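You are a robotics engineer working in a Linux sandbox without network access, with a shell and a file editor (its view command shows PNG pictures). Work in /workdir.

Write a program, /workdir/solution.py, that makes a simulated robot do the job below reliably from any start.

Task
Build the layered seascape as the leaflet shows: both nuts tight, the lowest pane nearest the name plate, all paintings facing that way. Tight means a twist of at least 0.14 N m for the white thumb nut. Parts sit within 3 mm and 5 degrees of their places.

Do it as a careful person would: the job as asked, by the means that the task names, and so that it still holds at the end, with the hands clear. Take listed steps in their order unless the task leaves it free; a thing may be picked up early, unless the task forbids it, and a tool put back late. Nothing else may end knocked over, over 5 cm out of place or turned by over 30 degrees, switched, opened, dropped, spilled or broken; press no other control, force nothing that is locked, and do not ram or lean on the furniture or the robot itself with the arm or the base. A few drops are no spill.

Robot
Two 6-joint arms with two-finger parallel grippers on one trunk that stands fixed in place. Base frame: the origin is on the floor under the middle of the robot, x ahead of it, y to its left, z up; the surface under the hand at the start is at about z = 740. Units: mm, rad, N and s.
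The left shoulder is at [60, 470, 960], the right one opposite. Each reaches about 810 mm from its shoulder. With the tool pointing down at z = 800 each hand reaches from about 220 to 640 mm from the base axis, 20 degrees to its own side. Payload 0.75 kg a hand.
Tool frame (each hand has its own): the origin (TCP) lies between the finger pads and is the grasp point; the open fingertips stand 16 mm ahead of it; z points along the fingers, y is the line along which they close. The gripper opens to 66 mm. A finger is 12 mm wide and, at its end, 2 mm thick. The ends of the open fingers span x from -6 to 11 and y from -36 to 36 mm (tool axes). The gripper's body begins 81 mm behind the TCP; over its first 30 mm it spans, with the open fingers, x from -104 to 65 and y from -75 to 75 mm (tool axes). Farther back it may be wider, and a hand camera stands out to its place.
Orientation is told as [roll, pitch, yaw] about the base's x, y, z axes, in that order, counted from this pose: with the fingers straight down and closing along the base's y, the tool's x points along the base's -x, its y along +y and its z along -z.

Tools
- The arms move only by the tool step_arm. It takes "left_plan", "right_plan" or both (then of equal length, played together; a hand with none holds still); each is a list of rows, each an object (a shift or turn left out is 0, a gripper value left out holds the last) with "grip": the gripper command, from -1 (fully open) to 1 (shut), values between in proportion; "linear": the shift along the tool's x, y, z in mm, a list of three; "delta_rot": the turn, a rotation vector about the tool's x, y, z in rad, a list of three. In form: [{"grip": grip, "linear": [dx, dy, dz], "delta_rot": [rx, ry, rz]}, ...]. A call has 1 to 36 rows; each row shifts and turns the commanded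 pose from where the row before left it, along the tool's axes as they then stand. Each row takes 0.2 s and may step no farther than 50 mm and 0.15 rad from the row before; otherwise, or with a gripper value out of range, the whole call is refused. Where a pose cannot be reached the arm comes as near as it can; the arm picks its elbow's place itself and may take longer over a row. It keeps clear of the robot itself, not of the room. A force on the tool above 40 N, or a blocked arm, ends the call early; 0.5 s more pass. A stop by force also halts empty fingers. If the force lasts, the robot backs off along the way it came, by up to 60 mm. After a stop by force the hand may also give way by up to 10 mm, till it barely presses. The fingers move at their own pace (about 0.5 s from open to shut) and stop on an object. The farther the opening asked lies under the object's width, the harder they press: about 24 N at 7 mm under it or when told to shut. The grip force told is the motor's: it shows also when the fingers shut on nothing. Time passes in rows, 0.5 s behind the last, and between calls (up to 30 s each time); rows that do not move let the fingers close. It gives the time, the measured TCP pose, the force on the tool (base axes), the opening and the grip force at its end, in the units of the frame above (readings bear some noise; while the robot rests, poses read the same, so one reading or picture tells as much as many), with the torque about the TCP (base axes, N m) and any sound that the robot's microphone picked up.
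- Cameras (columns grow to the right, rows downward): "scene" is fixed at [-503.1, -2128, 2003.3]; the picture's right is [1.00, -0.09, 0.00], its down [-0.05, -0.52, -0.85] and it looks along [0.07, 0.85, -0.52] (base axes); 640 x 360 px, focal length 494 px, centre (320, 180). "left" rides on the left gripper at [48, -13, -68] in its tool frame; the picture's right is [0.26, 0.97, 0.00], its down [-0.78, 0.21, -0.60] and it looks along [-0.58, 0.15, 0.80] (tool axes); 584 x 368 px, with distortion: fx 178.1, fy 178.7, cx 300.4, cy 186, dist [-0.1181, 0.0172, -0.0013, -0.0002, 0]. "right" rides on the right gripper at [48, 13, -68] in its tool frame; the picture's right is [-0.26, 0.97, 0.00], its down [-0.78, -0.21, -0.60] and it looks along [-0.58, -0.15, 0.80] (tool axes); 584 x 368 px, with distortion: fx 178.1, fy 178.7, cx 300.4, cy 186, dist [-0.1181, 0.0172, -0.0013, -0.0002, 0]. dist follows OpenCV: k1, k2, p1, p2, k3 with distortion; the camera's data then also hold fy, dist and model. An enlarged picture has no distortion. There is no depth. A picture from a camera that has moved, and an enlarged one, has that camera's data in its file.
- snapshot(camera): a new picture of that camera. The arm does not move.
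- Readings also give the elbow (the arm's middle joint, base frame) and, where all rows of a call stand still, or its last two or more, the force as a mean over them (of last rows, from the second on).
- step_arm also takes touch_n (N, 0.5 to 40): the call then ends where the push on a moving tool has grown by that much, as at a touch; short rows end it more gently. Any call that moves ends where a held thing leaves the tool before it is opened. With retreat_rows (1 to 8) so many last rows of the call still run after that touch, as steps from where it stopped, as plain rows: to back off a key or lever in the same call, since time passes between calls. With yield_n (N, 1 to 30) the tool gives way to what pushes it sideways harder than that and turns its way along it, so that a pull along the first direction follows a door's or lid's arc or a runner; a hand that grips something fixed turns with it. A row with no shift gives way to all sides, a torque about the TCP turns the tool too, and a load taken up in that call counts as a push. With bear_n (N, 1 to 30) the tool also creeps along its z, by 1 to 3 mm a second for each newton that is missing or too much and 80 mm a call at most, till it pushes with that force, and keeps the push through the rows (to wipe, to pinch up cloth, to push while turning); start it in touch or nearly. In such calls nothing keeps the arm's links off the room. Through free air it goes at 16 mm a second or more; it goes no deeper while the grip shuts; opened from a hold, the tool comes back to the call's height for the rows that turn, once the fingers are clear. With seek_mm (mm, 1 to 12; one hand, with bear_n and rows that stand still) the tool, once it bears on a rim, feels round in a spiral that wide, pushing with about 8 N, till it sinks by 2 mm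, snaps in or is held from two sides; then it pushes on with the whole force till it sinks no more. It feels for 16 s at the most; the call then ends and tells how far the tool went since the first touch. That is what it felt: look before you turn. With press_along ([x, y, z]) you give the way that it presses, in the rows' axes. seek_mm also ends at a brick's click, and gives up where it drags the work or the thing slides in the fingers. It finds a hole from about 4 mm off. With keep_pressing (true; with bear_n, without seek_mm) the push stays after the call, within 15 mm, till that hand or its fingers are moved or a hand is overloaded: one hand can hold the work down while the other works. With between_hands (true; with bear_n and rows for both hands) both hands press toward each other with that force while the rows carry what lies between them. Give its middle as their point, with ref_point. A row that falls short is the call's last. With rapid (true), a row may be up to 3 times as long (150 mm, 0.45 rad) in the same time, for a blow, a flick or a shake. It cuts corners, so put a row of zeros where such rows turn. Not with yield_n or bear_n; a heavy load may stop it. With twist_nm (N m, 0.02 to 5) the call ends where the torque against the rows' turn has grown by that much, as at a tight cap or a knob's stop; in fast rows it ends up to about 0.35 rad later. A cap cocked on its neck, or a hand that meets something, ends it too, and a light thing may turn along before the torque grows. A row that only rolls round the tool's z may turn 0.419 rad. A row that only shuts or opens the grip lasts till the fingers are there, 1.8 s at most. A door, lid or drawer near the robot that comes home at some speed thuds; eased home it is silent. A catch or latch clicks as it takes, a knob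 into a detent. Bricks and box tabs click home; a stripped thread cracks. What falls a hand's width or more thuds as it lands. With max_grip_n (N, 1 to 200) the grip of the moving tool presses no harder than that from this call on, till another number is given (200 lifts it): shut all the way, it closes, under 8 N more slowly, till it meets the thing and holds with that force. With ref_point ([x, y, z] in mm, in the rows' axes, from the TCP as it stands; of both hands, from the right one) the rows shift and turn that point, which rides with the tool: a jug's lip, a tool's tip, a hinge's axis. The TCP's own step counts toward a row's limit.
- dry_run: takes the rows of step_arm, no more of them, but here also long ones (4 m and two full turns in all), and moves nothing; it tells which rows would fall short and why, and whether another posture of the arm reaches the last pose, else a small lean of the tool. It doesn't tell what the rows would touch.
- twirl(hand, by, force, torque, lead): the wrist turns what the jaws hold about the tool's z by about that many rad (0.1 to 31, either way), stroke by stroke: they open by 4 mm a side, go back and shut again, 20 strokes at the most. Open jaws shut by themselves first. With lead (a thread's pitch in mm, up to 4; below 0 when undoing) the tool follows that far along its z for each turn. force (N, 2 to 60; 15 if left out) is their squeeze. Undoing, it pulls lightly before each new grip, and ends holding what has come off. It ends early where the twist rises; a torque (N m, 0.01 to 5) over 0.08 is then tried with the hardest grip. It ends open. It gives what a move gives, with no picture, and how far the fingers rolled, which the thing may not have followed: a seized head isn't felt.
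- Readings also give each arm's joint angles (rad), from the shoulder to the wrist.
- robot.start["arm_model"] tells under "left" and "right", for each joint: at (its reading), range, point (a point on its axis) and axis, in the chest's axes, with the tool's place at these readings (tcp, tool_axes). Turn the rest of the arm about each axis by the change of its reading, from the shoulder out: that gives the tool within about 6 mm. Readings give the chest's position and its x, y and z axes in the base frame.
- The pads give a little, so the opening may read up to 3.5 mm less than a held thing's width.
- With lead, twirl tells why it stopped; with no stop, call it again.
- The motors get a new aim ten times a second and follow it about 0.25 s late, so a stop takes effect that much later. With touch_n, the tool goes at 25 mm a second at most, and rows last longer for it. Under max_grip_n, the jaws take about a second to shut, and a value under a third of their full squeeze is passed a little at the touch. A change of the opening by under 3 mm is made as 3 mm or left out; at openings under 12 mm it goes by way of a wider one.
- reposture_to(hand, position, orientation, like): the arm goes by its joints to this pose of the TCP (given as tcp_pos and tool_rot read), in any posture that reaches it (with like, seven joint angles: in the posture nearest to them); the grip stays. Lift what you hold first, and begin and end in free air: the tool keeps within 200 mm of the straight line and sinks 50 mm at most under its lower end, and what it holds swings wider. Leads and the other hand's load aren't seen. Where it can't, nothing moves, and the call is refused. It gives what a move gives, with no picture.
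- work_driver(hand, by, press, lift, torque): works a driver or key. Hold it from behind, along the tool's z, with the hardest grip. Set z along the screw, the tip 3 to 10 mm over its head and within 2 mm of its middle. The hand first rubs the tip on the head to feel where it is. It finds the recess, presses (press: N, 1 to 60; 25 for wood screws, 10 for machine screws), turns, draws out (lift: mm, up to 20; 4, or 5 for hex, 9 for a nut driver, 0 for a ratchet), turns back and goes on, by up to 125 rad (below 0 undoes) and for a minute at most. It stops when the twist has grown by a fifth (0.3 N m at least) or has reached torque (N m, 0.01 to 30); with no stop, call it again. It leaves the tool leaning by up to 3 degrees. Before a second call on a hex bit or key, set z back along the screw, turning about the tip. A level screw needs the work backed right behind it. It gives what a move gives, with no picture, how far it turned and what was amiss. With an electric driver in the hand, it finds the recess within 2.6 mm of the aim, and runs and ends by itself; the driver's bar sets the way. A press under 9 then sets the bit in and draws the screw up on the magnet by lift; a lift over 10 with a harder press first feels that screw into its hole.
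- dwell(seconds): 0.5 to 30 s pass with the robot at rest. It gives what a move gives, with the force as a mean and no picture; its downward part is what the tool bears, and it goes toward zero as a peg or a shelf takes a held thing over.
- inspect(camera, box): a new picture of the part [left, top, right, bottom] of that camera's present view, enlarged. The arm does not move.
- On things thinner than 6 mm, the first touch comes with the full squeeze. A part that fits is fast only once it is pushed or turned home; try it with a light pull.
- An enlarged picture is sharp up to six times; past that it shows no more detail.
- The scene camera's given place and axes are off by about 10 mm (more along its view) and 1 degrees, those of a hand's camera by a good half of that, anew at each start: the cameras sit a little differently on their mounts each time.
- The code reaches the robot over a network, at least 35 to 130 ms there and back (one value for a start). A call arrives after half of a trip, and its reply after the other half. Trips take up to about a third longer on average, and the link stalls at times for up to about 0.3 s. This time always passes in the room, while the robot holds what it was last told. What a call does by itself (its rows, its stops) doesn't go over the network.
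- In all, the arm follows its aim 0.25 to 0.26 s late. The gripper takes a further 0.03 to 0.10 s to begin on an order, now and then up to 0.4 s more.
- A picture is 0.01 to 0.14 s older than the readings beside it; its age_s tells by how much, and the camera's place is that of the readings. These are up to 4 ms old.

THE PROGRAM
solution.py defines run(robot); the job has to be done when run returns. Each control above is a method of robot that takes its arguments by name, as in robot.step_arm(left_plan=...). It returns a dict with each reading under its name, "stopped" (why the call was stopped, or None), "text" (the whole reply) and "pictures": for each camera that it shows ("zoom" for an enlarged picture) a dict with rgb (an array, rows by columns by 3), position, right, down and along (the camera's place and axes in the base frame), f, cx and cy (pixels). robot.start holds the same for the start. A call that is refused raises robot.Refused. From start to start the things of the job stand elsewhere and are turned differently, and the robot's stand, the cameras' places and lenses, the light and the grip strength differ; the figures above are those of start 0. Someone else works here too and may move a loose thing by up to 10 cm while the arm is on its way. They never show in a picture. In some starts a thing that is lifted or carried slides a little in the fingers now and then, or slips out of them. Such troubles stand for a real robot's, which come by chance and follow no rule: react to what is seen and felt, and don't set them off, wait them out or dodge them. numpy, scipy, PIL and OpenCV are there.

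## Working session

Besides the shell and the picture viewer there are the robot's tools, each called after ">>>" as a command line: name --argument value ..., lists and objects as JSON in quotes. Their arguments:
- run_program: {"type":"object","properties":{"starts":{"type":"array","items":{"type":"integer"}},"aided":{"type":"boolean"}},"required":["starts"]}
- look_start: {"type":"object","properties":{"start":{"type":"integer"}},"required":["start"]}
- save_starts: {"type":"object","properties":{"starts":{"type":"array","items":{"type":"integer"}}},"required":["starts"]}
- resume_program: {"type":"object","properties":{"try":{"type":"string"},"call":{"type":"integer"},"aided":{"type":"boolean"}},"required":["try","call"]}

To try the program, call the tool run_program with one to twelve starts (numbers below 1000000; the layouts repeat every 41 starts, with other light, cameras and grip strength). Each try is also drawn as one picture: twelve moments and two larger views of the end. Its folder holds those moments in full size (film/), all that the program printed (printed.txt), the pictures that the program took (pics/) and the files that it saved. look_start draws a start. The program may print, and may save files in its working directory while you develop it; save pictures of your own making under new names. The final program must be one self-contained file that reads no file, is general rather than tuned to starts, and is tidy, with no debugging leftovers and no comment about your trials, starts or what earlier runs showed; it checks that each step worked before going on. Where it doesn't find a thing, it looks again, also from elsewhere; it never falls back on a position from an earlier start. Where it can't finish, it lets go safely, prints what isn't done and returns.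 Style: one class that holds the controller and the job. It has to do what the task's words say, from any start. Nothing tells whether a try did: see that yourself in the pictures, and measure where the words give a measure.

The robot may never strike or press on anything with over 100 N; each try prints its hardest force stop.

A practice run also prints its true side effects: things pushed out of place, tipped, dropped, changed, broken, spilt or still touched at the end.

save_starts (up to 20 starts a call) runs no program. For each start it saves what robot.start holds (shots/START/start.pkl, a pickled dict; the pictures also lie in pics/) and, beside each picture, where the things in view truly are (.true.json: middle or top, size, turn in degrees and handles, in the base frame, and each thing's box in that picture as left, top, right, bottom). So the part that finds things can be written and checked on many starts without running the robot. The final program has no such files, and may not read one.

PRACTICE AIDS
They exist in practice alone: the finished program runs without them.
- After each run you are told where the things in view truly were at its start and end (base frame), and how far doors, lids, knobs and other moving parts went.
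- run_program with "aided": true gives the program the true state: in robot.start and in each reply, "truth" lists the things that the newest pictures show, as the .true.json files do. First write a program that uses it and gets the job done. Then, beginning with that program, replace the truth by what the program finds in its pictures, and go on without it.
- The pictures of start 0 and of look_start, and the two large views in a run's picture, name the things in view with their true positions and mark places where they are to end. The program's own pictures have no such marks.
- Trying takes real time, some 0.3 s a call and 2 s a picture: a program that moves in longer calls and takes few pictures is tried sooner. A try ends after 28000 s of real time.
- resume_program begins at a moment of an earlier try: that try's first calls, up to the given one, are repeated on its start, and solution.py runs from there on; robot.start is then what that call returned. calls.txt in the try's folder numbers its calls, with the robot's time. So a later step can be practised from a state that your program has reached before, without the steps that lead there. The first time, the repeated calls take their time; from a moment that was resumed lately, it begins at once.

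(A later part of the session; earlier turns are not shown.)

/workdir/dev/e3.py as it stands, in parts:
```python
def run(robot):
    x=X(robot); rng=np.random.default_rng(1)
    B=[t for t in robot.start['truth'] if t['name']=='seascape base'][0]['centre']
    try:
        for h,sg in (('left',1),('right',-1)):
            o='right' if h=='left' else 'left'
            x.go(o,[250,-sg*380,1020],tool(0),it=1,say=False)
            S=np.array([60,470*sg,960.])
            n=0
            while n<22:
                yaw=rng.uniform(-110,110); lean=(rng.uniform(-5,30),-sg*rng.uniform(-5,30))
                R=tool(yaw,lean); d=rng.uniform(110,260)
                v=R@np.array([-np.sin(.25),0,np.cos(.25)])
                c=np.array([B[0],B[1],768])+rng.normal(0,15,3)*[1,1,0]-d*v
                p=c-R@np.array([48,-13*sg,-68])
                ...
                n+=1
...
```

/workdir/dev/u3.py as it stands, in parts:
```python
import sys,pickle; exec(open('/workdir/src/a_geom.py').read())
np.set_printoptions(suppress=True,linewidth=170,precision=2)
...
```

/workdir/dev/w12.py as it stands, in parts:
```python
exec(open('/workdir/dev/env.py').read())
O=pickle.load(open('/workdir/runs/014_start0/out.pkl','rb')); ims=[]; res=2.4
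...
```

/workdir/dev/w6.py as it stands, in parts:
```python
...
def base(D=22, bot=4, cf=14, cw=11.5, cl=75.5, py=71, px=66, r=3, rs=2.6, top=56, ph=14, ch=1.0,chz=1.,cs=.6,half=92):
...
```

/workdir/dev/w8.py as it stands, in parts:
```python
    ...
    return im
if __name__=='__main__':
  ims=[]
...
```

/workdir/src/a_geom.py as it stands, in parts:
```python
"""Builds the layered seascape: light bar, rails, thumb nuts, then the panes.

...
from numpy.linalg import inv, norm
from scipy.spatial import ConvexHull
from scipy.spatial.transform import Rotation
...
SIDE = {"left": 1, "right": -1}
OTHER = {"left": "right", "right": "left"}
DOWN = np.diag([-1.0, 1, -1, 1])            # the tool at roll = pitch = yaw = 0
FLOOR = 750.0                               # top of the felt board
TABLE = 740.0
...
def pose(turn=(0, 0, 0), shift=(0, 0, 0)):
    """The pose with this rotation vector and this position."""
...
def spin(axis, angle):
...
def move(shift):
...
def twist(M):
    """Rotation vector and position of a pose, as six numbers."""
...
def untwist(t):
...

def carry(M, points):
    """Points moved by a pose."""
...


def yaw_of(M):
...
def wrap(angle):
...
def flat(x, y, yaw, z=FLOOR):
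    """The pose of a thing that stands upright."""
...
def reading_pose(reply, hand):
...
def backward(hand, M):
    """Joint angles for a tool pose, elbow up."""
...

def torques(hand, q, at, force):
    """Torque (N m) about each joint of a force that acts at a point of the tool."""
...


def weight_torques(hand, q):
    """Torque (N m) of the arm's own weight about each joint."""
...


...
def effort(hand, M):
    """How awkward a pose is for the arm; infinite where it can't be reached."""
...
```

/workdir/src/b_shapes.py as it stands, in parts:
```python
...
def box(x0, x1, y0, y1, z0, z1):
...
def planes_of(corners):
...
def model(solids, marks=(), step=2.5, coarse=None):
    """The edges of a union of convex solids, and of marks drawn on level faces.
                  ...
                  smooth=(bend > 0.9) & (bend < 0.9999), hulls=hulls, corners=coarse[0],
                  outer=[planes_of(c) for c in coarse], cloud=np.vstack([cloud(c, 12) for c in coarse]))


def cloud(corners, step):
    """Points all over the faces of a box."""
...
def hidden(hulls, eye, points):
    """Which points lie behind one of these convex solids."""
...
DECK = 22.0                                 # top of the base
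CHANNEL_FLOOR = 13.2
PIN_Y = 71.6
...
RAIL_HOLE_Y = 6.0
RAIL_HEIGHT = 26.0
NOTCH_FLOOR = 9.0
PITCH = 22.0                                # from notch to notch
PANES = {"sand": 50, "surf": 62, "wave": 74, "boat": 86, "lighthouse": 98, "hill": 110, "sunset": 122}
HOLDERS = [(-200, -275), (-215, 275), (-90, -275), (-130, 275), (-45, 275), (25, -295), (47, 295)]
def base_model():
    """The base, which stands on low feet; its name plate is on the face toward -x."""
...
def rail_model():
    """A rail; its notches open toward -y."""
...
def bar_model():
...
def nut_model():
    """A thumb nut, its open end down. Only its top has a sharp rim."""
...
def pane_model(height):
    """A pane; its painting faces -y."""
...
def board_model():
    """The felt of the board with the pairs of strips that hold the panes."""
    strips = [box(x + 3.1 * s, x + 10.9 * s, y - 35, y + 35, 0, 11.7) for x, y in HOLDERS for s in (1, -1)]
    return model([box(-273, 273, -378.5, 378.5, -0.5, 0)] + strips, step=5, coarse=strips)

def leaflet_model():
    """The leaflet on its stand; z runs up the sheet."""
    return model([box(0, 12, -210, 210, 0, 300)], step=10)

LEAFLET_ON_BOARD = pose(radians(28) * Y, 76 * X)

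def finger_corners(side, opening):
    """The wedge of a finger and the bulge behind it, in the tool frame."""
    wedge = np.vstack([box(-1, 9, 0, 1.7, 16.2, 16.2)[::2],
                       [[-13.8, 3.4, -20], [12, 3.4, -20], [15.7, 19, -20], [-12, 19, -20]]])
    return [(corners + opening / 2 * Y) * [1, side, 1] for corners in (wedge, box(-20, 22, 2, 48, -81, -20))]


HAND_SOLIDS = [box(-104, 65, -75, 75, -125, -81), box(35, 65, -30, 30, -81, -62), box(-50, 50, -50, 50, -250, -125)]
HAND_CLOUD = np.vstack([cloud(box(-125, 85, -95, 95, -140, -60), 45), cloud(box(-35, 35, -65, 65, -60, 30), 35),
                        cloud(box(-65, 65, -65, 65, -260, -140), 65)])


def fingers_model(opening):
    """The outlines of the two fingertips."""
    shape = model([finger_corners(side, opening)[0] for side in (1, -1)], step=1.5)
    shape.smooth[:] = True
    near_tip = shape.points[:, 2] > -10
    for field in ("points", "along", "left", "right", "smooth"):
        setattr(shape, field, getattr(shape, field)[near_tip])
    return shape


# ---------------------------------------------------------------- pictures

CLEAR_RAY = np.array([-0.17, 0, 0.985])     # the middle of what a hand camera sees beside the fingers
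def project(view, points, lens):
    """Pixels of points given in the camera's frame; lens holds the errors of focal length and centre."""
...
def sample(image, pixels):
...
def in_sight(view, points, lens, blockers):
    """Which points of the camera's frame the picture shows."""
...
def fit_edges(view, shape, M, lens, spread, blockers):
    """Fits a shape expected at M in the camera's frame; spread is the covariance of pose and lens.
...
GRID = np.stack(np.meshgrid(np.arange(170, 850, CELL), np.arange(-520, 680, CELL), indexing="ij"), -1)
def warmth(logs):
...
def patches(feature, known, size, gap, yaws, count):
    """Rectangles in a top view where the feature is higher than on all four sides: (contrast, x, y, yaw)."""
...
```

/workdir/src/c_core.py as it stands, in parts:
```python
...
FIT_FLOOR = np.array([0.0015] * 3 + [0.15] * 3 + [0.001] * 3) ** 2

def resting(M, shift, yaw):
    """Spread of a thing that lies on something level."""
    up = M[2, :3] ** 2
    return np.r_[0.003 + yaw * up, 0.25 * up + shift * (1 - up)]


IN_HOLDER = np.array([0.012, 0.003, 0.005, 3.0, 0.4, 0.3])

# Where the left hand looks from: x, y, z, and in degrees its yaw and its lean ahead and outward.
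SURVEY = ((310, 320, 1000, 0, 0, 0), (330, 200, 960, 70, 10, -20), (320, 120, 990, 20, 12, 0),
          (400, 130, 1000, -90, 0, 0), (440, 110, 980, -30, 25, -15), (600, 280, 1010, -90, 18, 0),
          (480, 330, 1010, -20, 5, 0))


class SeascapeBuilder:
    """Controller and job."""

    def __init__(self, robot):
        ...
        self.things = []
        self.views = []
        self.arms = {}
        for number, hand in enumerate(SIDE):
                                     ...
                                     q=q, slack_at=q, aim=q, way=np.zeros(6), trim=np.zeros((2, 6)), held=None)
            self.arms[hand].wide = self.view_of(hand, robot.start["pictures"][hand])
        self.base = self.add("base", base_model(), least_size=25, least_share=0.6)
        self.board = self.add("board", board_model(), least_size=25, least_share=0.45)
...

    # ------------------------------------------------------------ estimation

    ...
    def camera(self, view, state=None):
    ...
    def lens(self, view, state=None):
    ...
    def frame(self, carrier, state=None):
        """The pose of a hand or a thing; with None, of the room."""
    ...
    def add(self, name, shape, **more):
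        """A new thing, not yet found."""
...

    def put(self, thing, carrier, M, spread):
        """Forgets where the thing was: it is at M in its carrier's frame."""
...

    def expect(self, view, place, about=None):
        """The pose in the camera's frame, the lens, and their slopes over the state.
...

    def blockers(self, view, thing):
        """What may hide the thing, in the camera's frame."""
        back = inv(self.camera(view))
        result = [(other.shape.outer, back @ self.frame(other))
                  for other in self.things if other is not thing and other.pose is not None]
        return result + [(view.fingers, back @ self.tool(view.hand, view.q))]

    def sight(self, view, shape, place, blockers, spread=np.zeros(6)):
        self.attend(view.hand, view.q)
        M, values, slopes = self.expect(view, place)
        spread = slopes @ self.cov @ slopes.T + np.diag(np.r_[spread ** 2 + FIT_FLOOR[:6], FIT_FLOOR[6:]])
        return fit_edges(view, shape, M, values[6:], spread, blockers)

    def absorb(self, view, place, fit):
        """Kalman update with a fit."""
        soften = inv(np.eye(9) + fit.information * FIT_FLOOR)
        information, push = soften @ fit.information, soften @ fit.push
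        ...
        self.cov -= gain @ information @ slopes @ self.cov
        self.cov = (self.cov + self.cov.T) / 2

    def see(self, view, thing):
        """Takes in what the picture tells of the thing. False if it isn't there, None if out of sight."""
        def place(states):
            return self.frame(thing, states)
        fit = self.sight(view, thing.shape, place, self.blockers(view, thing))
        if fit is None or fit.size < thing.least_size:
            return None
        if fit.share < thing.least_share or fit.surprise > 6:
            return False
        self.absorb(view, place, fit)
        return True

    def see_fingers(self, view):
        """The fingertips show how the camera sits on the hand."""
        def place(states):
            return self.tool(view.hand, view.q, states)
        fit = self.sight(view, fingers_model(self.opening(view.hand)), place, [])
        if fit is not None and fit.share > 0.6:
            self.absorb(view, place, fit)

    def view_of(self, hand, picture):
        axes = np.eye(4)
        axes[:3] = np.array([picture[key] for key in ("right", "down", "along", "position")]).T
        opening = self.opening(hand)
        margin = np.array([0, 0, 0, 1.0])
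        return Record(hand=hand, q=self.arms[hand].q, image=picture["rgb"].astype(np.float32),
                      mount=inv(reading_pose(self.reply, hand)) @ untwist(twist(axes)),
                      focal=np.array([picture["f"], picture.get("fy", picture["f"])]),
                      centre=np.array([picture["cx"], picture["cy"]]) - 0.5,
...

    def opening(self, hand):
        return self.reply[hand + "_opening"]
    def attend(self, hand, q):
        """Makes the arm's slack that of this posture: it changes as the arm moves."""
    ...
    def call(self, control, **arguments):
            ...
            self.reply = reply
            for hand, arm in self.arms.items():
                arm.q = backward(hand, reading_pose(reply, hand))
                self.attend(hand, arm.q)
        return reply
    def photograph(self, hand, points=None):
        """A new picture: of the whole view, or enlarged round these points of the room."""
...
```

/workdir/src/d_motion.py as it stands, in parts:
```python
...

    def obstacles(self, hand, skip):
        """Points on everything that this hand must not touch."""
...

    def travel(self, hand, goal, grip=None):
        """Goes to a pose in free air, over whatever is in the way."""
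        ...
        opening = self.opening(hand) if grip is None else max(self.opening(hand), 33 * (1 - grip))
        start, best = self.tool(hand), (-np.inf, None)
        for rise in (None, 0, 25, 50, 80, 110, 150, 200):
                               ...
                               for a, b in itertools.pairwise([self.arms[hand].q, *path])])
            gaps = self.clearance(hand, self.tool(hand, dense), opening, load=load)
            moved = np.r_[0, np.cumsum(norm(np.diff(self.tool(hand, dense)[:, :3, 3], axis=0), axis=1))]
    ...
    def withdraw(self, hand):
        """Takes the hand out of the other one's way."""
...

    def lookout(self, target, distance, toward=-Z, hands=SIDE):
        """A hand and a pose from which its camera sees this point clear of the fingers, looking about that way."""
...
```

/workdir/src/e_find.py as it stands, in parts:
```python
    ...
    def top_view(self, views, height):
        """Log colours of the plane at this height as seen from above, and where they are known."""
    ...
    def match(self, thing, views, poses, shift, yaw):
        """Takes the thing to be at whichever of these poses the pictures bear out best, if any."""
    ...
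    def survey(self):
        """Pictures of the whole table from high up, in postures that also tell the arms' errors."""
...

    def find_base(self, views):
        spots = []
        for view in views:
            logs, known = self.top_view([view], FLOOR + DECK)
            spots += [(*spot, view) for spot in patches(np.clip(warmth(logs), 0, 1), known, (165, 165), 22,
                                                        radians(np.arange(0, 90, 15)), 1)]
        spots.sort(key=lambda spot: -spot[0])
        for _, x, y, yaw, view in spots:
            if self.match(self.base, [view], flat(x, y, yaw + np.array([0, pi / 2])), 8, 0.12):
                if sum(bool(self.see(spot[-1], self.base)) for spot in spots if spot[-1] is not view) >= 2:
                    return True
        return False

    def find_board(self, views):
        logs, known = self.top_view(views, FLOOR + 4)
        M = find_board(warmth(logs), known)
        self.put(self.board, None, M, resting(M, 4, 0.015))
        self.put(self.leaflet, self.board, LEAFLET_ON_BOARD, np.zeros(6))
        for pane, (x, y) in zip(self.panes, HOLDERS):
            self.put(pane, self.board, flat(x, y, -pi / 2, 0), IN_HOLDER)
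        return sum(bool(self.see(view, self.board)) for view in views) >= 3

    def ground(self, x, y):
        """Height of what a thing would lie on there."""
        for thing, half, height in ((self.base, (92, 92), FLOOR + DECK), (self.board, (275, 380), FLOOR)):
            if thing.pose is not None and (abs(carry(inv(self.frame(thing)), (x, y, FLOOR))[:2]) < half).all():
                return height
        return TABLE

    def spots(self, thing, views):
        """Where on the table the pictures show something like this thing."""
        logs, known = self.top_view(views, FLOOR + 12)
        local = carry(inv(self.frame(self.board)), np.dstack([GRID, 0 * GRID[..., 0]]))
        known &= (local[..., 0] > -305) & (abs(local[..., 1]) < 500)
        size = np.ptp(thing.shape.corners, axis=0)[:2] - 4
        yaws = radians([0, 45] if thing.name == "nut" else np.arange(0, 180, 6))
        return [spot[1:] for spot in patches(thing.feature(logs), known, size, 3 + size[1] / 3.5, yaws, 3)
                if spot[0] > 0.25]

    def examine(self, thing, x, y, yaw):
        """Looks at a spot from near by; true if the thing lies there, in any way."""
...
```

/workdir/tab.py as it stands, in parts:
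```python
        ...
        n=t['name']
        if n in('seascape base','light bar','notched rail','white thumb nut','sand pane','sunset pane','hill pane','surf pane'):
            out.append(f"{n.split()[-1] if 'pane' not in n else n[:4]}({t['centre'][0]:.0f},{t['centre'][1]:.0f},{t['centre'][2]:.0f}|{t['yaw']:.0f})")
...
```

View /tmp/m.png

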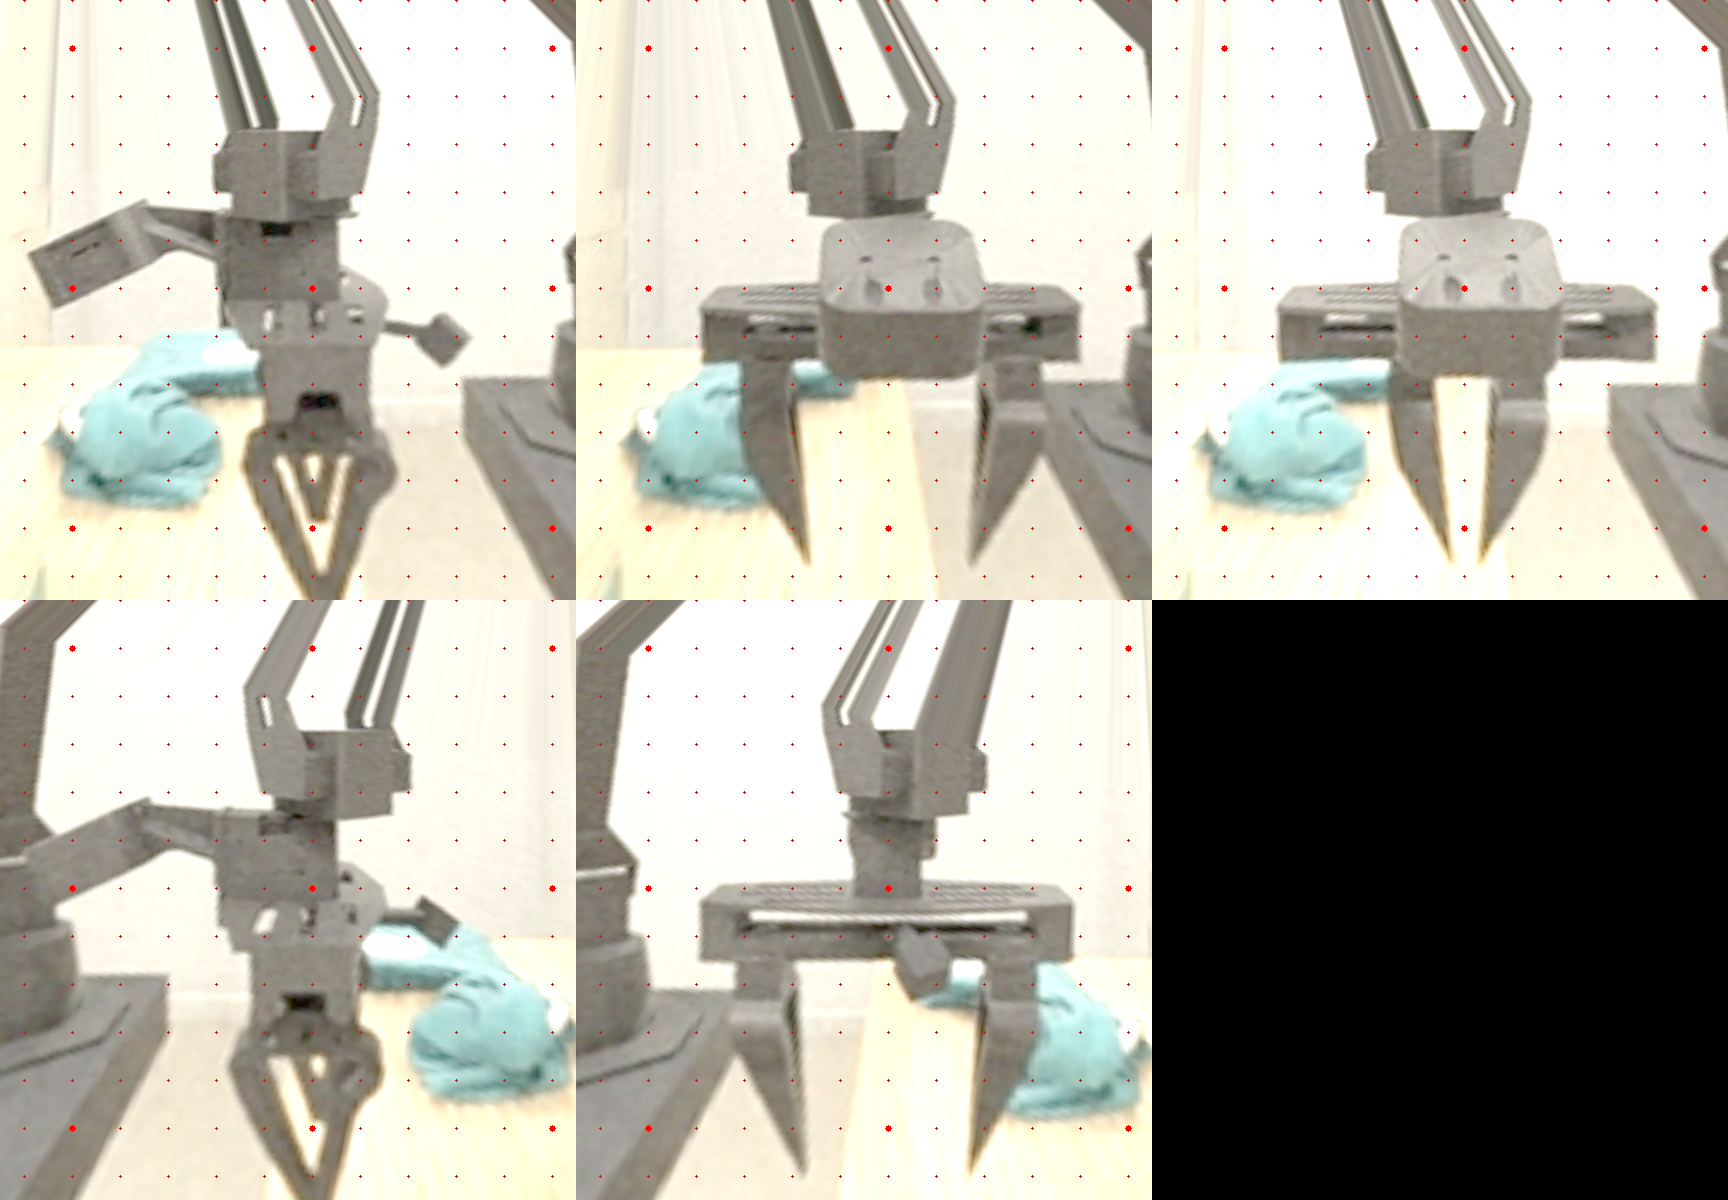

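```bash
cd /workdir && python3 - <<'EOF'
import re
def sub(f,a,b,cnt=1):
    s=open(f).read(); assert s.count(a)>=1,(f,a); open(f,'w').write(s.replace(a,b) if cnt==0 else s.replace(a,b,cnt))
def between(f,a,b,new):
    s=open(f).read(); i=s.index(a); j=s.index(b,i) if b else len(s); open(f,'w').write(s[:i]+new+s[j:])
B='src/b_shapes.py'
between(B,'def finger_corners','def fingers_model','''def finger_corners(side, opening):
    """The wedge of a finger and the bulge behind it, in the tool frame."""
    waist = [[-13.8, 3.4, -20], [12, 3.4, -20], [15.7, 19, -20], [-12, 19, -20]]
    wedge = np.vstack([box(-1, 9, 0, 1.7, 16.2, 16.2), waist])
    bulge = np.vstack([waist, box(-27, 29, 5, 31, -76, -40)])
    return [(corners + opening / 2 * Y) * [1, side, 1] for corners in (wedge, bulge)]


# The hand in the tool frame: slide, both cameras, wrist.
HAND_SOLIDS = [box(-22, 26, -77, 77, -102, -76), box(20, 66, -26, 26, -92, -64),
               box(-114, -40, -24, 24, -137, -90), box(-42, 42, -42, 42, -245, -102)]
HAND_CLOUD = np.vstack([cloud(corners, 20) for corners in HAND_SOLIDS + [box(-25, 25, -60, 60, -76, 16)]])
PINCH = np.array([3.0, 0, 9])               # where the pads bear


def grasps(offsets, height, turns, leans):
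    """Tool poses in a thing's frame. The jaws close level; an upright tool is centred on its own axis."""
    offset, turn, lean = (a.ravel() for a in np.meshgrid(offsets, turns, radians(leans)))
    pinch = PINCH - np.outer(lean == 0, PINCH * X)
    return move(np.outer(offset, X) + height * Z) @ spin(Z, turn) @ spin(Y, lean) @ DOWN @ move(-pinch)


''')
sub(B,'np.vstack([cloud(c, 12) for c in coarse])','np.vstack([cloud(c, 2.4 * step) for c in coarse])')
sub(B,'''    return model([box(-273, 273, -378.5, 378.5, -0.5, 0)] + strips, step=5, coarse=strips)''','''    return model([box(-273, 273, -378.5, 378.5, -0.5, 0)] + strips, step=4, coarse=strips)''')
sub(B,'box(0, 12, -210, 210, 0, 300)], step=10)','box(0, 12, -210, 210, 0, 300)], step=8)')
sub('src/a_geom.py','from scipy.spatial import ConvexHull','from scipy.spatial import ConvexHull, KDTree')
between('src/a_geom.py','def torques','def weight_torques','')
sub('src/a_geom.py','def carry(M','''def adjoint(M):
    """Turns a small twist about the frame M into one about the frame that M is given in."""
    turn = M[:3, :3]
    return np.block([[turn, np.zeros((3, 3))], [np.cross(M[:3, 3], turn, axis=0), turn]])


def carry(M''')
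C='src/c_core.py'
between(C,'def resting','# Where the left','''def resting(M, shift, yaw):
    """Covariance of the pose of a thing that lies on something level."""
    return spread_about(inv(move(M[:3, 3])) @ M, [0.003, 0.003, yaw, shift, shift, 0.25])


def spread_about(M, deviations):
    """Covariance of a thing's pose M, from deviations about the axes of the frame that M is given in."""
    change = adjoint(inv(M)) * deviations
    return change @ change.T


IN_HOLDER = np.diag([0.012, 0.003, 0.005, 2.0, 0.5, 0.3]) ** 2
IN_SEAT = np.diag([0.004, 0.003, 0.004, 0.4, 0.4, 0.2]) ** 2
SLIP = np.array([0.003, 0.03, 0.003, 2.0, 0.15, 2.0])      # of a held thing, about the tool's axes

''')
between(C,'        self.base = self.add(','    # ------------------------------------------------------------ estimation','''        leans, both_ways = np.arange(-56, 57, 8), (0, pi)
        self.base = self.add("base", base_model(), least_size=25, least_share=0.6)
        self.board = self.add("board", board_model(), least_size=25, least_share=0.5)
        self.leaflet = self.add("leaflet", leaflet_model())
        self.bar = self.add("light bar", bar_model(), least_size=12, least_share=0.6, feature=whiteness, width=22,
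                            grasps=grasps((-40, -20, 0, 20, 40), 14.5, both_ways, leans))
        self.rails = [self.add("rail", rail_model(), least_size=15, least_share=0.52, feature=brownness, width=33.5,
                               grasps=grasps((-33, -11, 11, 33), 16, both_ways, leans)) for _ in range(2)]
        self.nuts = [self.add("nut", nut_model(), least_size=4, least_share=0.55, feature=whiteness, width=20,
                              grasps=grasps(0, 11, np.arange(12) * pi / 6, leans[1::2])) for _ in range(2)]
        self.panes = [self.add(name + " pane", pane_model(height), least_size=10, least_share=0.42, width=5,
                               grasps=grasps((-20, -10, 0, 10, 20), height - 13, both_ways, leans))
                      for name, height in PANES.items()]

''')
sub(C,"        self.views = []\n","")
between(C,'    def put(','    def expect','''    def known(self, thing):
        return thing.pose is not None and (not isinstance(thing.carrier, Record) or self.known(thing.carrier))

    def put(self, thing, carrier, M, spread):
        """Forgets where the thing was: it is at M in its carrier's frame."""
        thing.carrier, thing.pose = carrier, M
        self.cov[thing.block] = self.cov[:, thing.block] = 0
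        self.doubt(thing, spread)

    def doubt(self, thing, spread):
        self.cov[np.ix_(thing.block, thing.block)] += spread

''')
between(C,'    def blockers(','    def absorb','''    def blockers(self, view, thing):
        """What may hide the thing, in the camera's frame."""
        back = inv(self.camera(view))
        result = [(other.shape.outer, back @ self.frame(other))
                  for other in self.things if other is not thing and self.known(other)]
        return result + [(hulls, back @ self.tool(hand, q)) for hand, q, hulls in view.hands]

    def sight(self, view, shape, place, blockers, more=0):
        """Fits a shape near where it is expected; more adds to the covariance of its pose."""
        self.attend(view.hand, view.q)
        M, values, slopes = self.expect(view, place)
        spread = slopes @ self.cov @ slopes.T + np.diag(FIT_FLOOR)
        spread[:6, :6] += more
        return fit_edges(view, shape, M, values[6:], spread, blockers)

''')
between(C,'        self.cov = (self.cov + self.cov.T) / 2','    def see_fingers','''        self.cov = (self.cov + self.cov.T) / 2
        for thing in self.things:
            if thing.pose is not None:
                thing.pose = thing.pose @ untwist(self.state[thing.block])
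            self.state[thing.block] = 0

    def see(self, view, thing, motion=None):
        """Takes in what the picture tells of the thing. False if it isn't there, None if out of sight.

        motion is the covariance of a usual move since it was last seen; far less and far more are tried too.
        """
        def place(states):
            return self.frame(thing, states)
        blockers, best = self.blockers(view, thing), None
        for level, more in enumerate([0] if motion is None else [0.01 * motion, motion, 16 * motion]):
            fit = self.sight(view, thing.shape, place, blockers, more)
            if fit is None or fit.size < thing.least_size:
                continue
            merit = fit.share - 0.04 * level - 0.04 * max(fit.surprise - 3.5, 0)
            if best is None or merit > best[0]:
                best = merit, fit, more
        if best is None:
            return None
        if best[0] < thing.least_share:
            return False
        self.doubt(thing, best[2])
        self.absorb(view, place, best[1])
        return True

''')
between(C,'        opening = self.opening(hand)\n        margin','    def opening','''        hands = [(name, arm.q, [planes_of(corners) - [0, 0, 0, 1 if name == hand else 4]
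                                for corners in hand_solids(self.opening(name))[:4 if name == hand else None]])
                 for name, arm in self.arms.items()]
        return Record(hand=hand, q=self.arms[hand].q, image=picture["rgb"].astype(np.float32), hands=hands,
                      mount=inv(reading_pose(self.reply, hand)) @ untwist(twist(axes)),
                      focal=np.array([picture["f"], picture.get("fy", picture["f"])]),
                      centre=np.array([picture["cx"], picture["cy"]]) - 0.5,
                      dist=picture.get("dist", np.zeros(5)))

''')
sub(C,'''            self.arms[hand].wide = self.view_of(hand, robot.start["pictures"][hand])
''','''        for hand, arm in self.arms.items():
            arm.wide = self.view_of(hand, robot.start["pictures"][hand])
''')
sub(B,'''def grasps(offsets''','''def hand_solids(opening):
    return finger_corners(1, opening) + finger_corners(-1, opening) + HAND_SOLIDS


def grasps(offsets''')
D='src/d_motion.py'
between(D,'    def obstacles(','    def travel','''    def obstacles(self, *skip):
        """Points on all things that stand on the table or the base, but these."""
        return np.vstack([np.empty((0, 3))] + [
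            carry(self.frame(thing), thing.shape.cloud) for thing in self.things
            if self.known(thing) and not isinstance(thing.carrier, str) and not any(thing is s for s in skip)])

    def around(self, hand):
        """Points on everything that this hand must not touch on its way."""
        other = self.arms[OTHER[hand]]
        load = [] if other.held is None else [carry(other.held.pose, other.held.shape.cloud)]
        return np.vstack([self.obstacles(), carry(self.tool(OTHER[hand]), np.vstack([HAND_CLOUD] + load))])

    def ground(self, points):
        """Height of the felt or the table under these points; far from the board, of what may stand there."""
        if not self.known(self.board):
            return FLOOR + 130 + 0 * points[..., 0]
        beyond = (abs(carry(inv(self.frame(self.board)), points)[..., :2]) - [275, 380]).max(-1)
        return np.where(beyond < 0, FLOOR, TABLE + np.clip(beyond - 60, 0, 60))

    def clearance(self, tools, opening, points, load=None):
        """Least gap round a hand at each of these poses; load holds the corners of what it carries."""
        solids = hand_solids(opening) + ([] if load is None else [load])
        corners = carry(tools, np.vstack(solids))
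        gaps = (corners[..., 2] - self.ground(corners)).min(1) + 5
        hulls = [planes_of(corners).astype(np.float32) for corners in solids]
        for number, tool in enumerate(tools):
            local = carry(inv(tool), points).astype(np.float32)
            local = local[(abs(local[:, :2]) < 160).all(1) & (local[:, 2] < 170)]
            for planes in hulls:
                gaps[number] = (planes[:, :3] @ local.T + planes[:, 3:]).max(0).min(initial=gaps[number])
        return gaps

''')
sub(D,'''        start, best = self.tool(hand), (-np.inf, None)''','''        start, points, best = self.tool(hand), self.around(hand), (-np.inf, None)''')
sub(D,'self.clearance(hand, self.tool(hand, dense), opening, load=load)','self.clearance(self.tool(hand, dense), opening, points, load)')
between(D,'    def lookout(',None,'''    def lookout(self, target, distance, toward, hands):
        """A hand and a pose from which its camera sees this point clear of the fingers, looking about that way."""
        leans = radians([[x, y, 0] for x in range(-60, 61, 12) for y in range(-60, 61, 12) if np.hypot(x, y) < 65])
        turns = (pose(leans)[:, None] @ spin(Z, np.arange(12) * pi / 6) @ DOWN).reshape(-1, 4, 4)
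        turns, ranges = np.tile(turns, (3, 1, 1)), np.repeat([1, 1.3, 1.7], len(turns))
        rays = carry(turns, CLEAR_RAY)
        eyes = target - distance * ranges[:, None] * rays
        blocked = np.zeros(len(eyes), bool)
        for thing in filter(self.known, self.things):
            back = inv(self.frame(thing))
            blocked |= hidden(thing.shape.outer, carry(back, target), carry(back, eyes)) & ~hidden(
                thing.shape.outer, carry(back, target), carry(back, target - rays))
        options = []
        for hand in hands:
            arm = self.arms[hand]
            busy = self.arms[OTHER[hand]].held is not None
            points = self.around(hand) if busy else self.obstacles()
            tools = move(eyes - carry(turns, arm.wide.mount[:3, 3])) @ turns
            cost = (effort(hand, tools) + 0.4 * norm(backward(hand, tools) - arm.q, axis=1) + 3 * ranges
                    + 6 * norm(rays - toward / norm(toward), axis=1) + np.where(blocked, np.inf, 0))
            for batch in np.argsort(cost)[:600].reshape(-1, 20):
                free = batch[np.isfinite(cost[batch]) & (self.clearance(tools[batch], 66, points) > 20 + 15 * busy)]
                if len(free):
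                    options.append((cost[free[0]], hand, tools[free[0]]))
                    break
        return min(options, key=lambda option: option[0])[1:] if options else None

    def view_from(self, target, distance, toward=-Z, points=None):
        """Takes the camera of an empty hand to where it sees this point, and gives its picture."""
        found = self.lookout(target, distance, toward, [hand for hand in SIDE if self.arms[hand].held is None])
        if found is None:
            return None
        hand, tool = found
        self.make_room(hand, tool)
        self.travel(hand, tool, grip=-1)
        return self.photograph(hand, points)

    def make_room(self, hand, tool):
        """Withdraws the other hand, if it is idle and near this one's way."""
        other = self.tool(OTHER[hand])[:3, 3]
        near = min(SIDE[hand] * (M[1, 3] - other[1]) for M in (tool, self.tool(hand))) < 300
        if near and self.arms[OTHER[hand]].held is None:
            self.withdraw(OTHER[hand])
''')
E='src/e_find.py'
between(E,'    def find_base(',None,'''    def find_base(self, views):
        """Finds the base, but for a half turn."""
        spots = []
        for view in views:
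            logs, known = self.top_view([view], FLOOR + DECK)
            spots += [(*spot, view) for spot in patches(np.clip(warmth(logs), 0, 1), known, (165, 165), 22,
                                                        radians(np.arange(0, 90, 15)), 1)]
        spots.sort(key=lambda spot: -spot[0])
        for _, x, y, yaw, view in spots:
            if self.match(self.base, [view], flat(x, y, yaw + np.array([0, pi / 2])), 8, 0.12):
                if sum(bool(self.see(spot[-1], self.base)) for spot in spots if spot[-1] is not view) >= 2:
                    return True
        self.base.pose = None
        return False

    def find_name_plate(self):
        """Turns the base's frame so that the name plate is toward its -x."""
        y, z = np.meshgrid(np.linspace(-1, 1, 15), np.linspace(5, 11, 4))
        patch = np.stack([np.full(y.size, -92), y.ravel(), z.ravel()], 1)
        for turn in sorted((0, pi), key=lambda turn: -np.cos(yaw_of(self.base.pose) + turn)) * 2:
            face = self.base.pose @ spin(Z, turn)
            view = self.view_from(carry(face, (-92, 0, 12)), 170, face[:3, 0] - Z)
            if view is None or not self.see(view, self.base, resting(self.base.pose, 2, 0.01)):
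                continue
            tones = []
            for points in (patch * [1, 26, 1], patch * [1, 25, 1] + 62 * np.outer(np.sign(y), Y)):
                local = carry(inv(self.camera(view)) @ self.base.pose @ spin(Z, turn), points)
                local = local[in_sight(view, local, self.lens(view), self.blockers(view, None))]
                if len(local) > 15:
                    colours = sample(view.image, project(view, local, self.lens(view))[None])
                    tones.append(np.median(warmth(np.log(colours + 10))))
            if len(tones) == 2 and tones[1] > 0.25 and not 0.45 < tones[0] / tones[1] < 0.7:
                half = spin(Z, turn + pi * (tones[0] > 0.6 * tones[1]))
                self.base.pose = self.base.pose @ half
                self.cov[self.base.block] = adjoint(half) @ self.cov[self.base.block]
                self.cov[:, self.base.block] = self.cov[:, self.base.block] @ adjoint(half).T
                return
        raise RuntimeError("the name plate can't be seen")

    def find_board(self, views):
        logs, known = self.top_view(views, FLOOR + 4)
        M = find_board(warmth(logs), known)
        self.put(self.board, None, M, resting(M, 4, 0.015))
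        self.put(self.leaflet, self.board, LEAFLET_ON_BOARD, 0)
        for pane, (x, y) in zip(self.panes, HOLDERS):
            self.put(pane, self.board, flat(x, y, -pi / 2, 0), IN_HOLDER)
        return sum(bool(self.see(view, self.board)) for view in views) >= 3

    def spots(self, thing, views):
        """Where on the table the pictures show something like this thing."""
        logs, known = self.top_view(views, FLOOR + 12)
        local = carry(inv(self.frame(self.board)), np.dstack([GRID, 0 * GRID[..., 0]]))
        size = np.ptp(thing.shape.corners, axis=0)[:2] - 4
        yaws = radians([0, 45] if thing.name == "nut" else np.arange(0, 180, 6))
        known &= (local[..., 0] > -305) & (abs(local[..., 1]) < np.where(local[..., 0] < 50, 480, 405))
        return [spot[1:] for spot in patches(thing.feature(logs), known, size, 3 + size[1] / 3.5, yaws, 3)
                if spot[0] > 0.25]

    def examine(self, thing, x, y, yaw):
        """Looks at a spot from near by; true if the thing lies there, in any way."""
        corners = thing.shape.corners
        middle, length = corners.mean(0), np.ptp(corners, axis=0).max()
        spot = np.array([x, y, FLOOR])
        view = self.view_from(spot + 12 * Z, 170 + length / 4, points=spot + box(-1, 1, -1, 1, 0, 0) * (35 + length / 4))
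        heights = {min(self.ground(spot + offset), FLOOR) for offset in box(-6, 6, -6, 6, 0, 0)}
        poses = []
        for roll, height in itertools.product(range(4), heights):
            rest = spin(X, roll * pi / 2) @ move(-middle)
            rest = move(-carry(rest, corners)[:, 2].min() * Z) @ rest
            turns = (0, pi) if thing.name != "nut" else np.arange(12) * pi / 6 if roll == 1 else (0,)
            poses += [flat(x, y, yaw + turn, height) @ rest for turn in turns]
        return view is not None and self.match(thing, [view], poses, 5, 0.1)

    def locate(self, thing, views=None):
        """Searches for a thing: in the given pictures or round its last place, then all over the table."""
        if views is None:
            place = self.frame(thing)[:3, 3] * [1, 1, 0] + FLOOR * Z
            thing.pose = None
            views = [self.view_from(place, 270, way - 2.5 * Z) for way in (X, Y, -Y, -X)]
            views = [view for view in views if view is not None]
        for _ in range(3):
            if thing is self.base:
                if self.find_base(views):
                    return
            elif views and any(self.examine(thing, *spot) for spot in self.spots(thing, views)):
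                return
            thing.pose = None
            views = self.survey()
        raise RuntimeError(f"the {thing.name} can't be found")
''')
EOF
cat > src/f_plan.py <<'EOF'

    # ------------------------------------------------------------ planning

    def efforts(self, hand, thing, poses):
        """How awkward each grasp of the thing is at each of these poses."""
        tools = poses[:, None] @ thing.grasps
        tilt = np.arccos(np.clip(-tools[..., 2, 2], -1, 1))
        offset = norm(carry(thing.grasps, PINCH)[:, :2], axis=1)
        cost = (np.maximum(effort(hand, tools), effort(hand, move(HOVER * Z) @ tools)) + (tilt / 0.8) ** 2
                + 20 * abs(tools[..., 2, 1]) - 0.5 * tools[..., 2, 0] + (offset / 30) ** 2)
        return np.where(tilt < 1.05, cost, np.inf)

    def plan(self, thing, goals, extra=0, skip=()):
        """The best hand, grasp and goal to take the thing to one of these poses in one go, if any."""
        start = self.frame(thing)
        hands = list(SIDE)
        cost = np.array([self.efforts(hand, thing, start[None]) + self.efforts(hand, thing, goals) + extra
                         for hand in hands])
        here, there = self.obstacles(), self.obstacles(thing, *skip)
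        opening, lifts = thing.width + SPREAD, move(np.outer([0, 15, HOVER], Z))
        gaps, best = {}, None
        for k in np.argsort(cost, axis=None)[:4000]:
            side, goal, grasp = np.unravel_index(k, cost.shape)
            if cost.flat[k] >= (np.inf if best is None else best.cost):
                break
            G = thing.grasps[grasp]
            if grasp not in gaps:
                gaps[grasp] = self.clearance(lifts @ start @ G, opening, here).min()
            if gaps[grasp] > 1.5:
                gap = min(gaps[grasp], self.clearance(move(10 * Z) @ lifts @ goals[goal] @ G, opening, there).min())
                total = cost.flat[k] + 0.6 * max(7 - gap, 0)
                if gap > 1.5 and (best is None or total < best.cost):
                    best = Record(hand=hands[side], grasp=G, goal=goal, cost=total)
        return best

    def onward(self, thing, poses, goals, extra=0):
        """For each pose, the least effort of taking the thing from there to one of the goals."""
        return np.min([(self.efforts(hand, thing, poses) + (self.efforts(hand, thing, goals) + extra).min(0)).min(1)
                       for hand in SIDE], axis=0)

    def free_places(self, thing, avoid=np.empty((0, 3))):
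        """Poses on the felt where the thing can stand, and how much room it has at each."""
        x, y, yaw = (a.ravel() for a in np.meshgrid(np.arange(-250, 50, 40), np.arange(-340, 341, 40),
                                                    np.arange(12) * pi / 6))
        local = flat(x, y, yaw, 0)
        local = local[(abs(carry(local, thing.shape.corners)[..., :2]) < [268, 372]).all((1, 2))]
        poses = self.frame(self.board) @ local
        outline = carry(poses, np.unique(cloud(thing.shape.corners, 12) * [1, 1, 0], axis=0))[..., :2]
        room = KDTree(np.vstack([self.obstacles(thing), avoid])[:, :2]).query(outline)[0].min(1)
        return poses[room > 20], room[room > 20]

    def home(self):
        """Where the base should stand for the hands to reach its studs and slots from above."""
        now, board = self.base.pose, self.frame(self.board)
        turned = abs(wrap(yaw_of(now) - yaw_of(board))) > 0.35
        x, y = (a.ravel() for a in np.meshgrid(np.arange(-150 if turned else -178, -65, 15), np.arange(-75, 76, 15)))
        poses = np.vstack([[now], board @ flat(x, y, 0, 0)])
        cost = 1.5 * (np.arange(len(poses)) > 0) + norm(poses[:, :2, 3] - now[:2, 3], axis=1) / 100
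        for nut, side in zip(self.nuts, (1, -1)):
            studs = poses @ move(nut_seat(side)[:3, 3] + 10 * Z)
            cost += 2 * np.min([(self.efforts(hand, nut, studs) + upright_only(nut)).min(1) for hand in SIDE], axis=0)
        for number, pane in enumerate(self.panes):
            if pane.carrier is not self.base:
                cost += 0.5 * np.minimum(self.onward(pane, poses @ pane_seat(number), self.frame(pane)[None]), 60)
        return poses[np.argmin(cost)]
EOF
cat > src/b_seats.py <<'EOF'
EOF
rm src/b_seats.py
python3 - <<'EOF'
s=open('/workdir/src/c_core.py').read()
s=s.replace('''class SeascapeBuilder:''','''HOVER = 35.0                                # the hand looks from this far over a grasp
SPREAD = 16.0                               # the jaws open this much wider than a thing

BAR_SEATS = flat(0, 0, np.array([0, pi]), CHANNEL_FLOOR)


def rail_seat(side):
    return flat(0, side * (PIN_Y - RAIL_HOLE_Y), (1 - side) * pi / 2, DECK)


def nut_seat(side):
    return flat(0, side * PIN_Y, 0, DECK + RAIL_HEIGHT)


def pane_seat(number):
    return flat((number - 3) * PITCH, 0, -pi / 2, DECK + NOTCH_FLOOR)


def upright_only(nut):
    """Rules out the grasps that can't spin the nut about its axis."""
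    return np.where(nut.grasps[:, 2, 2] < -0.999, 0, np.inf)


class SeascapeBuilder:''')
open('/workdir/src/c_core.py','w').write(s)
EOF
cat > dev/p1.py <<'EOF'
# offline planner check on all layouts
exec(open('/workdir/dev/env.py').read())
def world(s):
    d=pickle.load(open(f'/workdir/shots/{s}/start.pkl','rb')); B=SeascapeBuilder(Record(start=d)); T={}
    for c in ('scene','left','right'):
        for t in json.load(open(f'/workdir/shots/{s}/pics/000_{c}.true.json'))['things']: T[(t['name'],tuple(t['centre']))]=t
    T=list(T.values()); get=lambda n:[t for t in T if t['name']==n]
    P=lambda t,dy=90:flat(*t['centre'][:2],radians(t['yaw']+dy),t['foot_top_z'][0])
    M=P(get('sand pane')[0])@move([200,275,0]); B.put(B.board,None,M,0); B.put(B.leaflet,B.board,LEAFLET_ON_BOARD,0)
    for p,(x,y) in zip(B.panes,HOLDERS): B.put(p,B.board,flat(x,y,-pi/2,0),0)
    B.put(B.base,None,P(get('seascape base')[0]),0); B.put(B.bar,None,P(get('light bar')[0]),0)
    for r,t in zip(B.rails,get('notched rail')): B.put(r,None,P(t,-90),0)
    for r,t in zip(B.nuts,get('white thumb nut')): B.put(r,None,P(t),0)
    if B.nuts[1].pose is None: B.put(B.nuts[1],None,flat(648,-262,0),0)
    if s==38: B.nuts[[n.pose[1,3]>300 for n in B.nuts].index(True)].pose=flat(386,379,pi,750.3)@spin(X,pi/2)@move(-9*Z)
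    return B
def desc(p,B,t):
    if p is None: return 'NONE'
    return f"{p.hand[0]}{p.cost:.0f}/{degrees(np.arccos(-p.grasp[2,2])):.0f}"
def go(B,t,seats,extra=0):
    out=''
    for k in range(3):
        goals=B.base.pose@seats; p=B.plan(t,goals,extra)
        if p is not None and (p.cost<9 or k): B.put(t,B.base,seats[p.goal],0); return out+desc(p,B,t),p.goal
        poses,room=B.free_places(t); q=B.plan(t,poses,(B.onward(t,poses,goals,extra)+(30/room)**2)[:,None])
        out+=f"[{desc(p,B,t)}>{desc(q,B,t)}]"
        if q is None: break
        B.put(t,None,poses[q.goal],0)
    B.put(t,B.base,seats[0],0); return out+'FAIL',0
if __name__=='__main__':
  for s in map(int,sys.argv[1:]):
    t0=time.time(); B=world(s); o=[go(B,B.bar,BAR_SEATS)[0]]
    sides=[1,-1]
    for r in B.rails:
        d,g=go(B,r,np.array([rail_seat(x) for x in sides])); sides.pop(g); o.append(d)
    H=B.home(); o.append(f"home{(H-B.base.pose)[:2,3].round()}"); B.base.pose=H; sides=[1,-1]
    for r in B.nuts:
        d,g=go(B,r,np.array([nut_seat(x)@spin(Z,a) for x in sides for a in np.arange(12)*pi/6]),upright_only(r)); sides.pop(g//12); o.append(d)
    for k,p in enumerate(B.panes):
        q=B.plan(p,H@pane_seat(k)[None]); o.append(desc(q,B,p)); B.put(p,B.base,pane_seat(k),0)
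    print(s,' '.join(o),f'{time.time()-t0:.0f}s',flush=True)
EOF
export OMP_NUM_THREADS=1; (python3 dev/p1.py $(seq 0 19) > /tmp/a.txt 2>&1 &  python3 dev/p1.py $(seq 20 39) > /tmp/b.txt 2>&1; wait); cat /tmp/a.txt /tmp/b.txt
```

```text
0 l2/32 l0/16 [NONE>r4/16]r1/32 home[-108.  -15.] r1/0 [NONE>NONE]FAIL r-0/8 l0/8 r0/16 l0/16 l0/24 r3/40 l7/48 2s
1 l2/40 l7/8 r1/32 home[-109.  -17.] r0/0 l0/0 r-0/8 l0/8 r0/16 l0/16 l0/24 r4/40 l4/40 1s
2 l0/16 l0/8 r0/16 home[-77. -15.] l0/0 [NONE>NONE]FAIL r-0/8 l0/0 r0/16 l0/8 l0/16 r1/32 l0/24 2s
3 l0/16 l0/8 r0/16 home[-91. -15.] [NONE>NONE]FAIL [NONE>l2/32]r0/0 r-0/8 l0/0 r0/8 l0/8 l0/8 r0/24 l0/24 2s
4 l4/48 l0/16 r1/32 home[-108.  -13.] r2/0 l0/0 r-0/8 l0/8 r0/16 l0/16 l0/16 r1/32 l9/56 1s
5 l3/32 l2/16 r1/24 home[-108.   -2.] [NONE>NONE]FAIL [NONE>l4/32]r0/0 r-0/8 l0/8 r0/16 l0/16 l0/24 r3/40 l5/40 2s
6 l1/32 l0/8 r1/24 home[-106.   -8.] r0/0 l2/0 r-0/8 l0/0 r0/16 l0/8 l0/16 r3/32 l0/24 1s
7 l1/32 l0/16 r1/24 home[-93. -16.] r0/0 l2/0 r-0/8 l0/8 r0/16 l0/16 l0/24 r3/40 l3/40 1s
8 r1/24 [NONE>l8/32]r0/8 [NONE>r1/0]l0/16 home[-93.  30.] r2/0 l2/0 r-0/8 l0/0 r0/8 l0/8 l0/16 r0/24 l1/24 2s
9 l-0/8 l0/8 l2/32 home[-107.  -34.] [NONE>NONE]FAIL [NONE>NONE]FAIL r0/24 l0/0 r1/32 l0/0 l0/0 r3/48 l0/0 3s
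10 l3/32 l0/16 r1/24 home[-107.  -13.] l3/0 [NONE>NONE]FAIL r-0/8 l0/8 r0/16 l0/16 l0/24 r1/32 l9/56 2s
11 r0/24 l0/16 r0/8 home[-95.  30.] r0/0 l0/0 r-0/8 l0/0 r0/8 l0/8 l0/16 r0/24 l0/24 1s
12 l1/32 l6/8 r2/32 home[-108.  -15.] r2/0 l2/0 r-0/8 l0/8 r0/16 l0/16 l0/24 r3/40 l7/48 2s
13 l2/32 l0/16 r0/24 home[-93.   0.] l0/0 [NONE>NONE]FAIL r-0/8 l0/8 r0/16 l0/16 l0/24 r1/32 l3/40 2s
14 l1/32 l0/16 [NONE>NONE]FAIL home[-93. -15.] l0/0 [NONE>l4/32]r0/0 r-0/8 l0/8 r0/16 l0/16 l0/24 r2/32 l4/40 2s
15 l2/32 l0/16 r1/32 home[-110.  -17.] r2/0 l0/0 r-0/8 l0/8 r0/16 l0/16 l0/16 r3/40 l4/32 1s
16 r0/16 l1/24 r0/0 home[-110.   42.] r2/0 [NONE>NONE]FAIL r-0/8 l0/0 r0/8 l0/8 l0/16 r0/24 l0/24 2s
17 l-0/8 l0/8 [NONE>r1/24]l0/8 home[-72. -81.] [NONE>NONE]FAIL [NONE>l3/16]r0/0 r-0/8 l0/0 r0/16 l0/0 l0/8 r1/32 l0/16 3s
18 r0/24 [NONE>l1/8]r0/0 [NONE>r8/16]r6/40 home[-109.   57.] r1/0 l2/0 r-0/8 l0/0 r0/8 l0/8 l0/16 r0/24 l1/32 2s
19 r1/24 l0/16 r0/8 home[-93.  30.] l0/0 [NONE>NONE]FAIL r-0/8 l0/0 r0/8 l0/8 l0/16 r0/24 l1/24 1s
20 l-0/8 l0/8 l0/16 home[-110.  -74.] [NONE>NONE]FAIL [NONE>NONE]FAIL r0/24 l0/0 r1/24 l0/0 l0/0 r2/40 l0/0 3s
21 r0/24 l0/16 r0/16 home[-109.   31.] r0/0 l2/0 r-0/8 l0/0 r0/0 l0/8 l0/16 r0/16 l0/24 2s
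22 l0/24 l0/8 r0/16 home[-94. -18.] r0/0 l0/0 r-0/8 l0/0 r0/8 l0/8 l0/16 r0/24 l0/24 1s
23 l0/16 l0/0 r1/32 home[-110.  -19.] r0/0 [NONE>NONE]FAIL r-0/8 l0/0 r0/16 l0/8 l0/8 r1/32 l0/16 2s
24 l8/40 l0/24 r8/8 home[ 22. -40.] [NONE>NONE]FAIL [NONE>l6/32]r0/0 r-0/8 l0/16 r0/16 l0/24 l1/32 r3/40 l7/48 3s
25 l0/24 l0/8 r0/16 home[-93.   0.] r0/0 [NONE>NONE]FAIL r-0/8 l0/0 r0/8 l0/8 l0/16 r1/24 l0/24 2s
26 l2/32 l0/24 r1/24 home[-105.  -16.] r0/0 l0/0 r-0/8 l0/8 r0/16 l0/16 l0/24 r2/32 l6/40 1s
27 r0/24 l0/16 r0/8 home[-94.  30.] l2/0 [NONE>NONE]FAIL r-0/8 l0/0 r0/8 l0/8 l0/16 r0/24 l0/24 2s
28 l-0/8 l0/8 l1/32 home[-75. -79.] r2/0 [NONE>NONE]FAIL r-0/8 l0/0 r0/16 l0/0 l0/0 r1/32 l0/8 2s
29 r1/24 l0/16 r0/8 home[-93.  30.] [NONE>r0/16]r0/0 l2/0 r-0/8 l0/0 r0/8 l0/8 l0/16 r0/24 l1/24 2s
30 r-0/16 l0/8 r0/0 home[0. 0.] l2/0 [NONE>l4/32]r0/0 r0/0 l0/8 r0/8 l0/24 l1/32 r1/24 l3/40 3s
31 l-0/16 l0/8 r6/48 home[-80.  -4.] r0/0 l0/0 r-0/8 l0/0 r0/8 l0/0 l0/8 r0/24 l0/16 1s
32 r1/32 l3/32 r0/16 home[-110.   43.] [NONE>NONE]FAIL [NONE>l7/32]r0/0 r-0/8 l0/8 r0/16 l0/16 l0/24 r3/32 l6/48 3s
33 r0/24 l0/16 r0/0 home[-76.  29.] r0/0 l2/0 r-0/8 l0/8 r0/8 l0/16 l0/16 r1/24 l1/32 1s
34 l0/24 l0/8 r3/8 home[-91. -16.] [NONE>NONE]FAIL [NONE>l3/32]r0/0 r-0/8 l0/0 r0/8 l0/8 l0/16 r0/24 l1/24 2s
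35 l5/24 l0/16 [NONE>r1/8]r1/24 home[-109.    0.] r2/0 [NONE>l3/16]l2/0 r-0/8 l0/8 r0/16 l0/16 l0/24 r2/32 l6/48 4s
36 l1/24 l0/16 r9/32 home[-108.  -30.] r0/0 [NONE>l3/16]l0/0 r-0/8 l0/8 r0/16 l0/16 l0/16 r2/32 l5/40 2s
37 r1/32 l1/8 r3/32 home[-22. -32.] r0/0 l0/0 r-0/8 l0/16 r0/16 l0/24 l1/32 r2/40 l6/48 1s
38 r1/16 l0/16 r0/0 home[-92.  45.] r0/0 [NONE>NONE]FAIL r-0/8 l0/0 r0/8 l0/8 l0/16 r0/24 l0/24 2s
39 l3/32 [NONE>l1/16]l0/16 [NONE>r6/24]r1/24 home[-107.  -16.] [NONE>NONE]FAIL [NONE>NONE]FAIL r-0/8 l0/8 r0/16 l0/16 l0/24 r3/40 l7/48 4s
```

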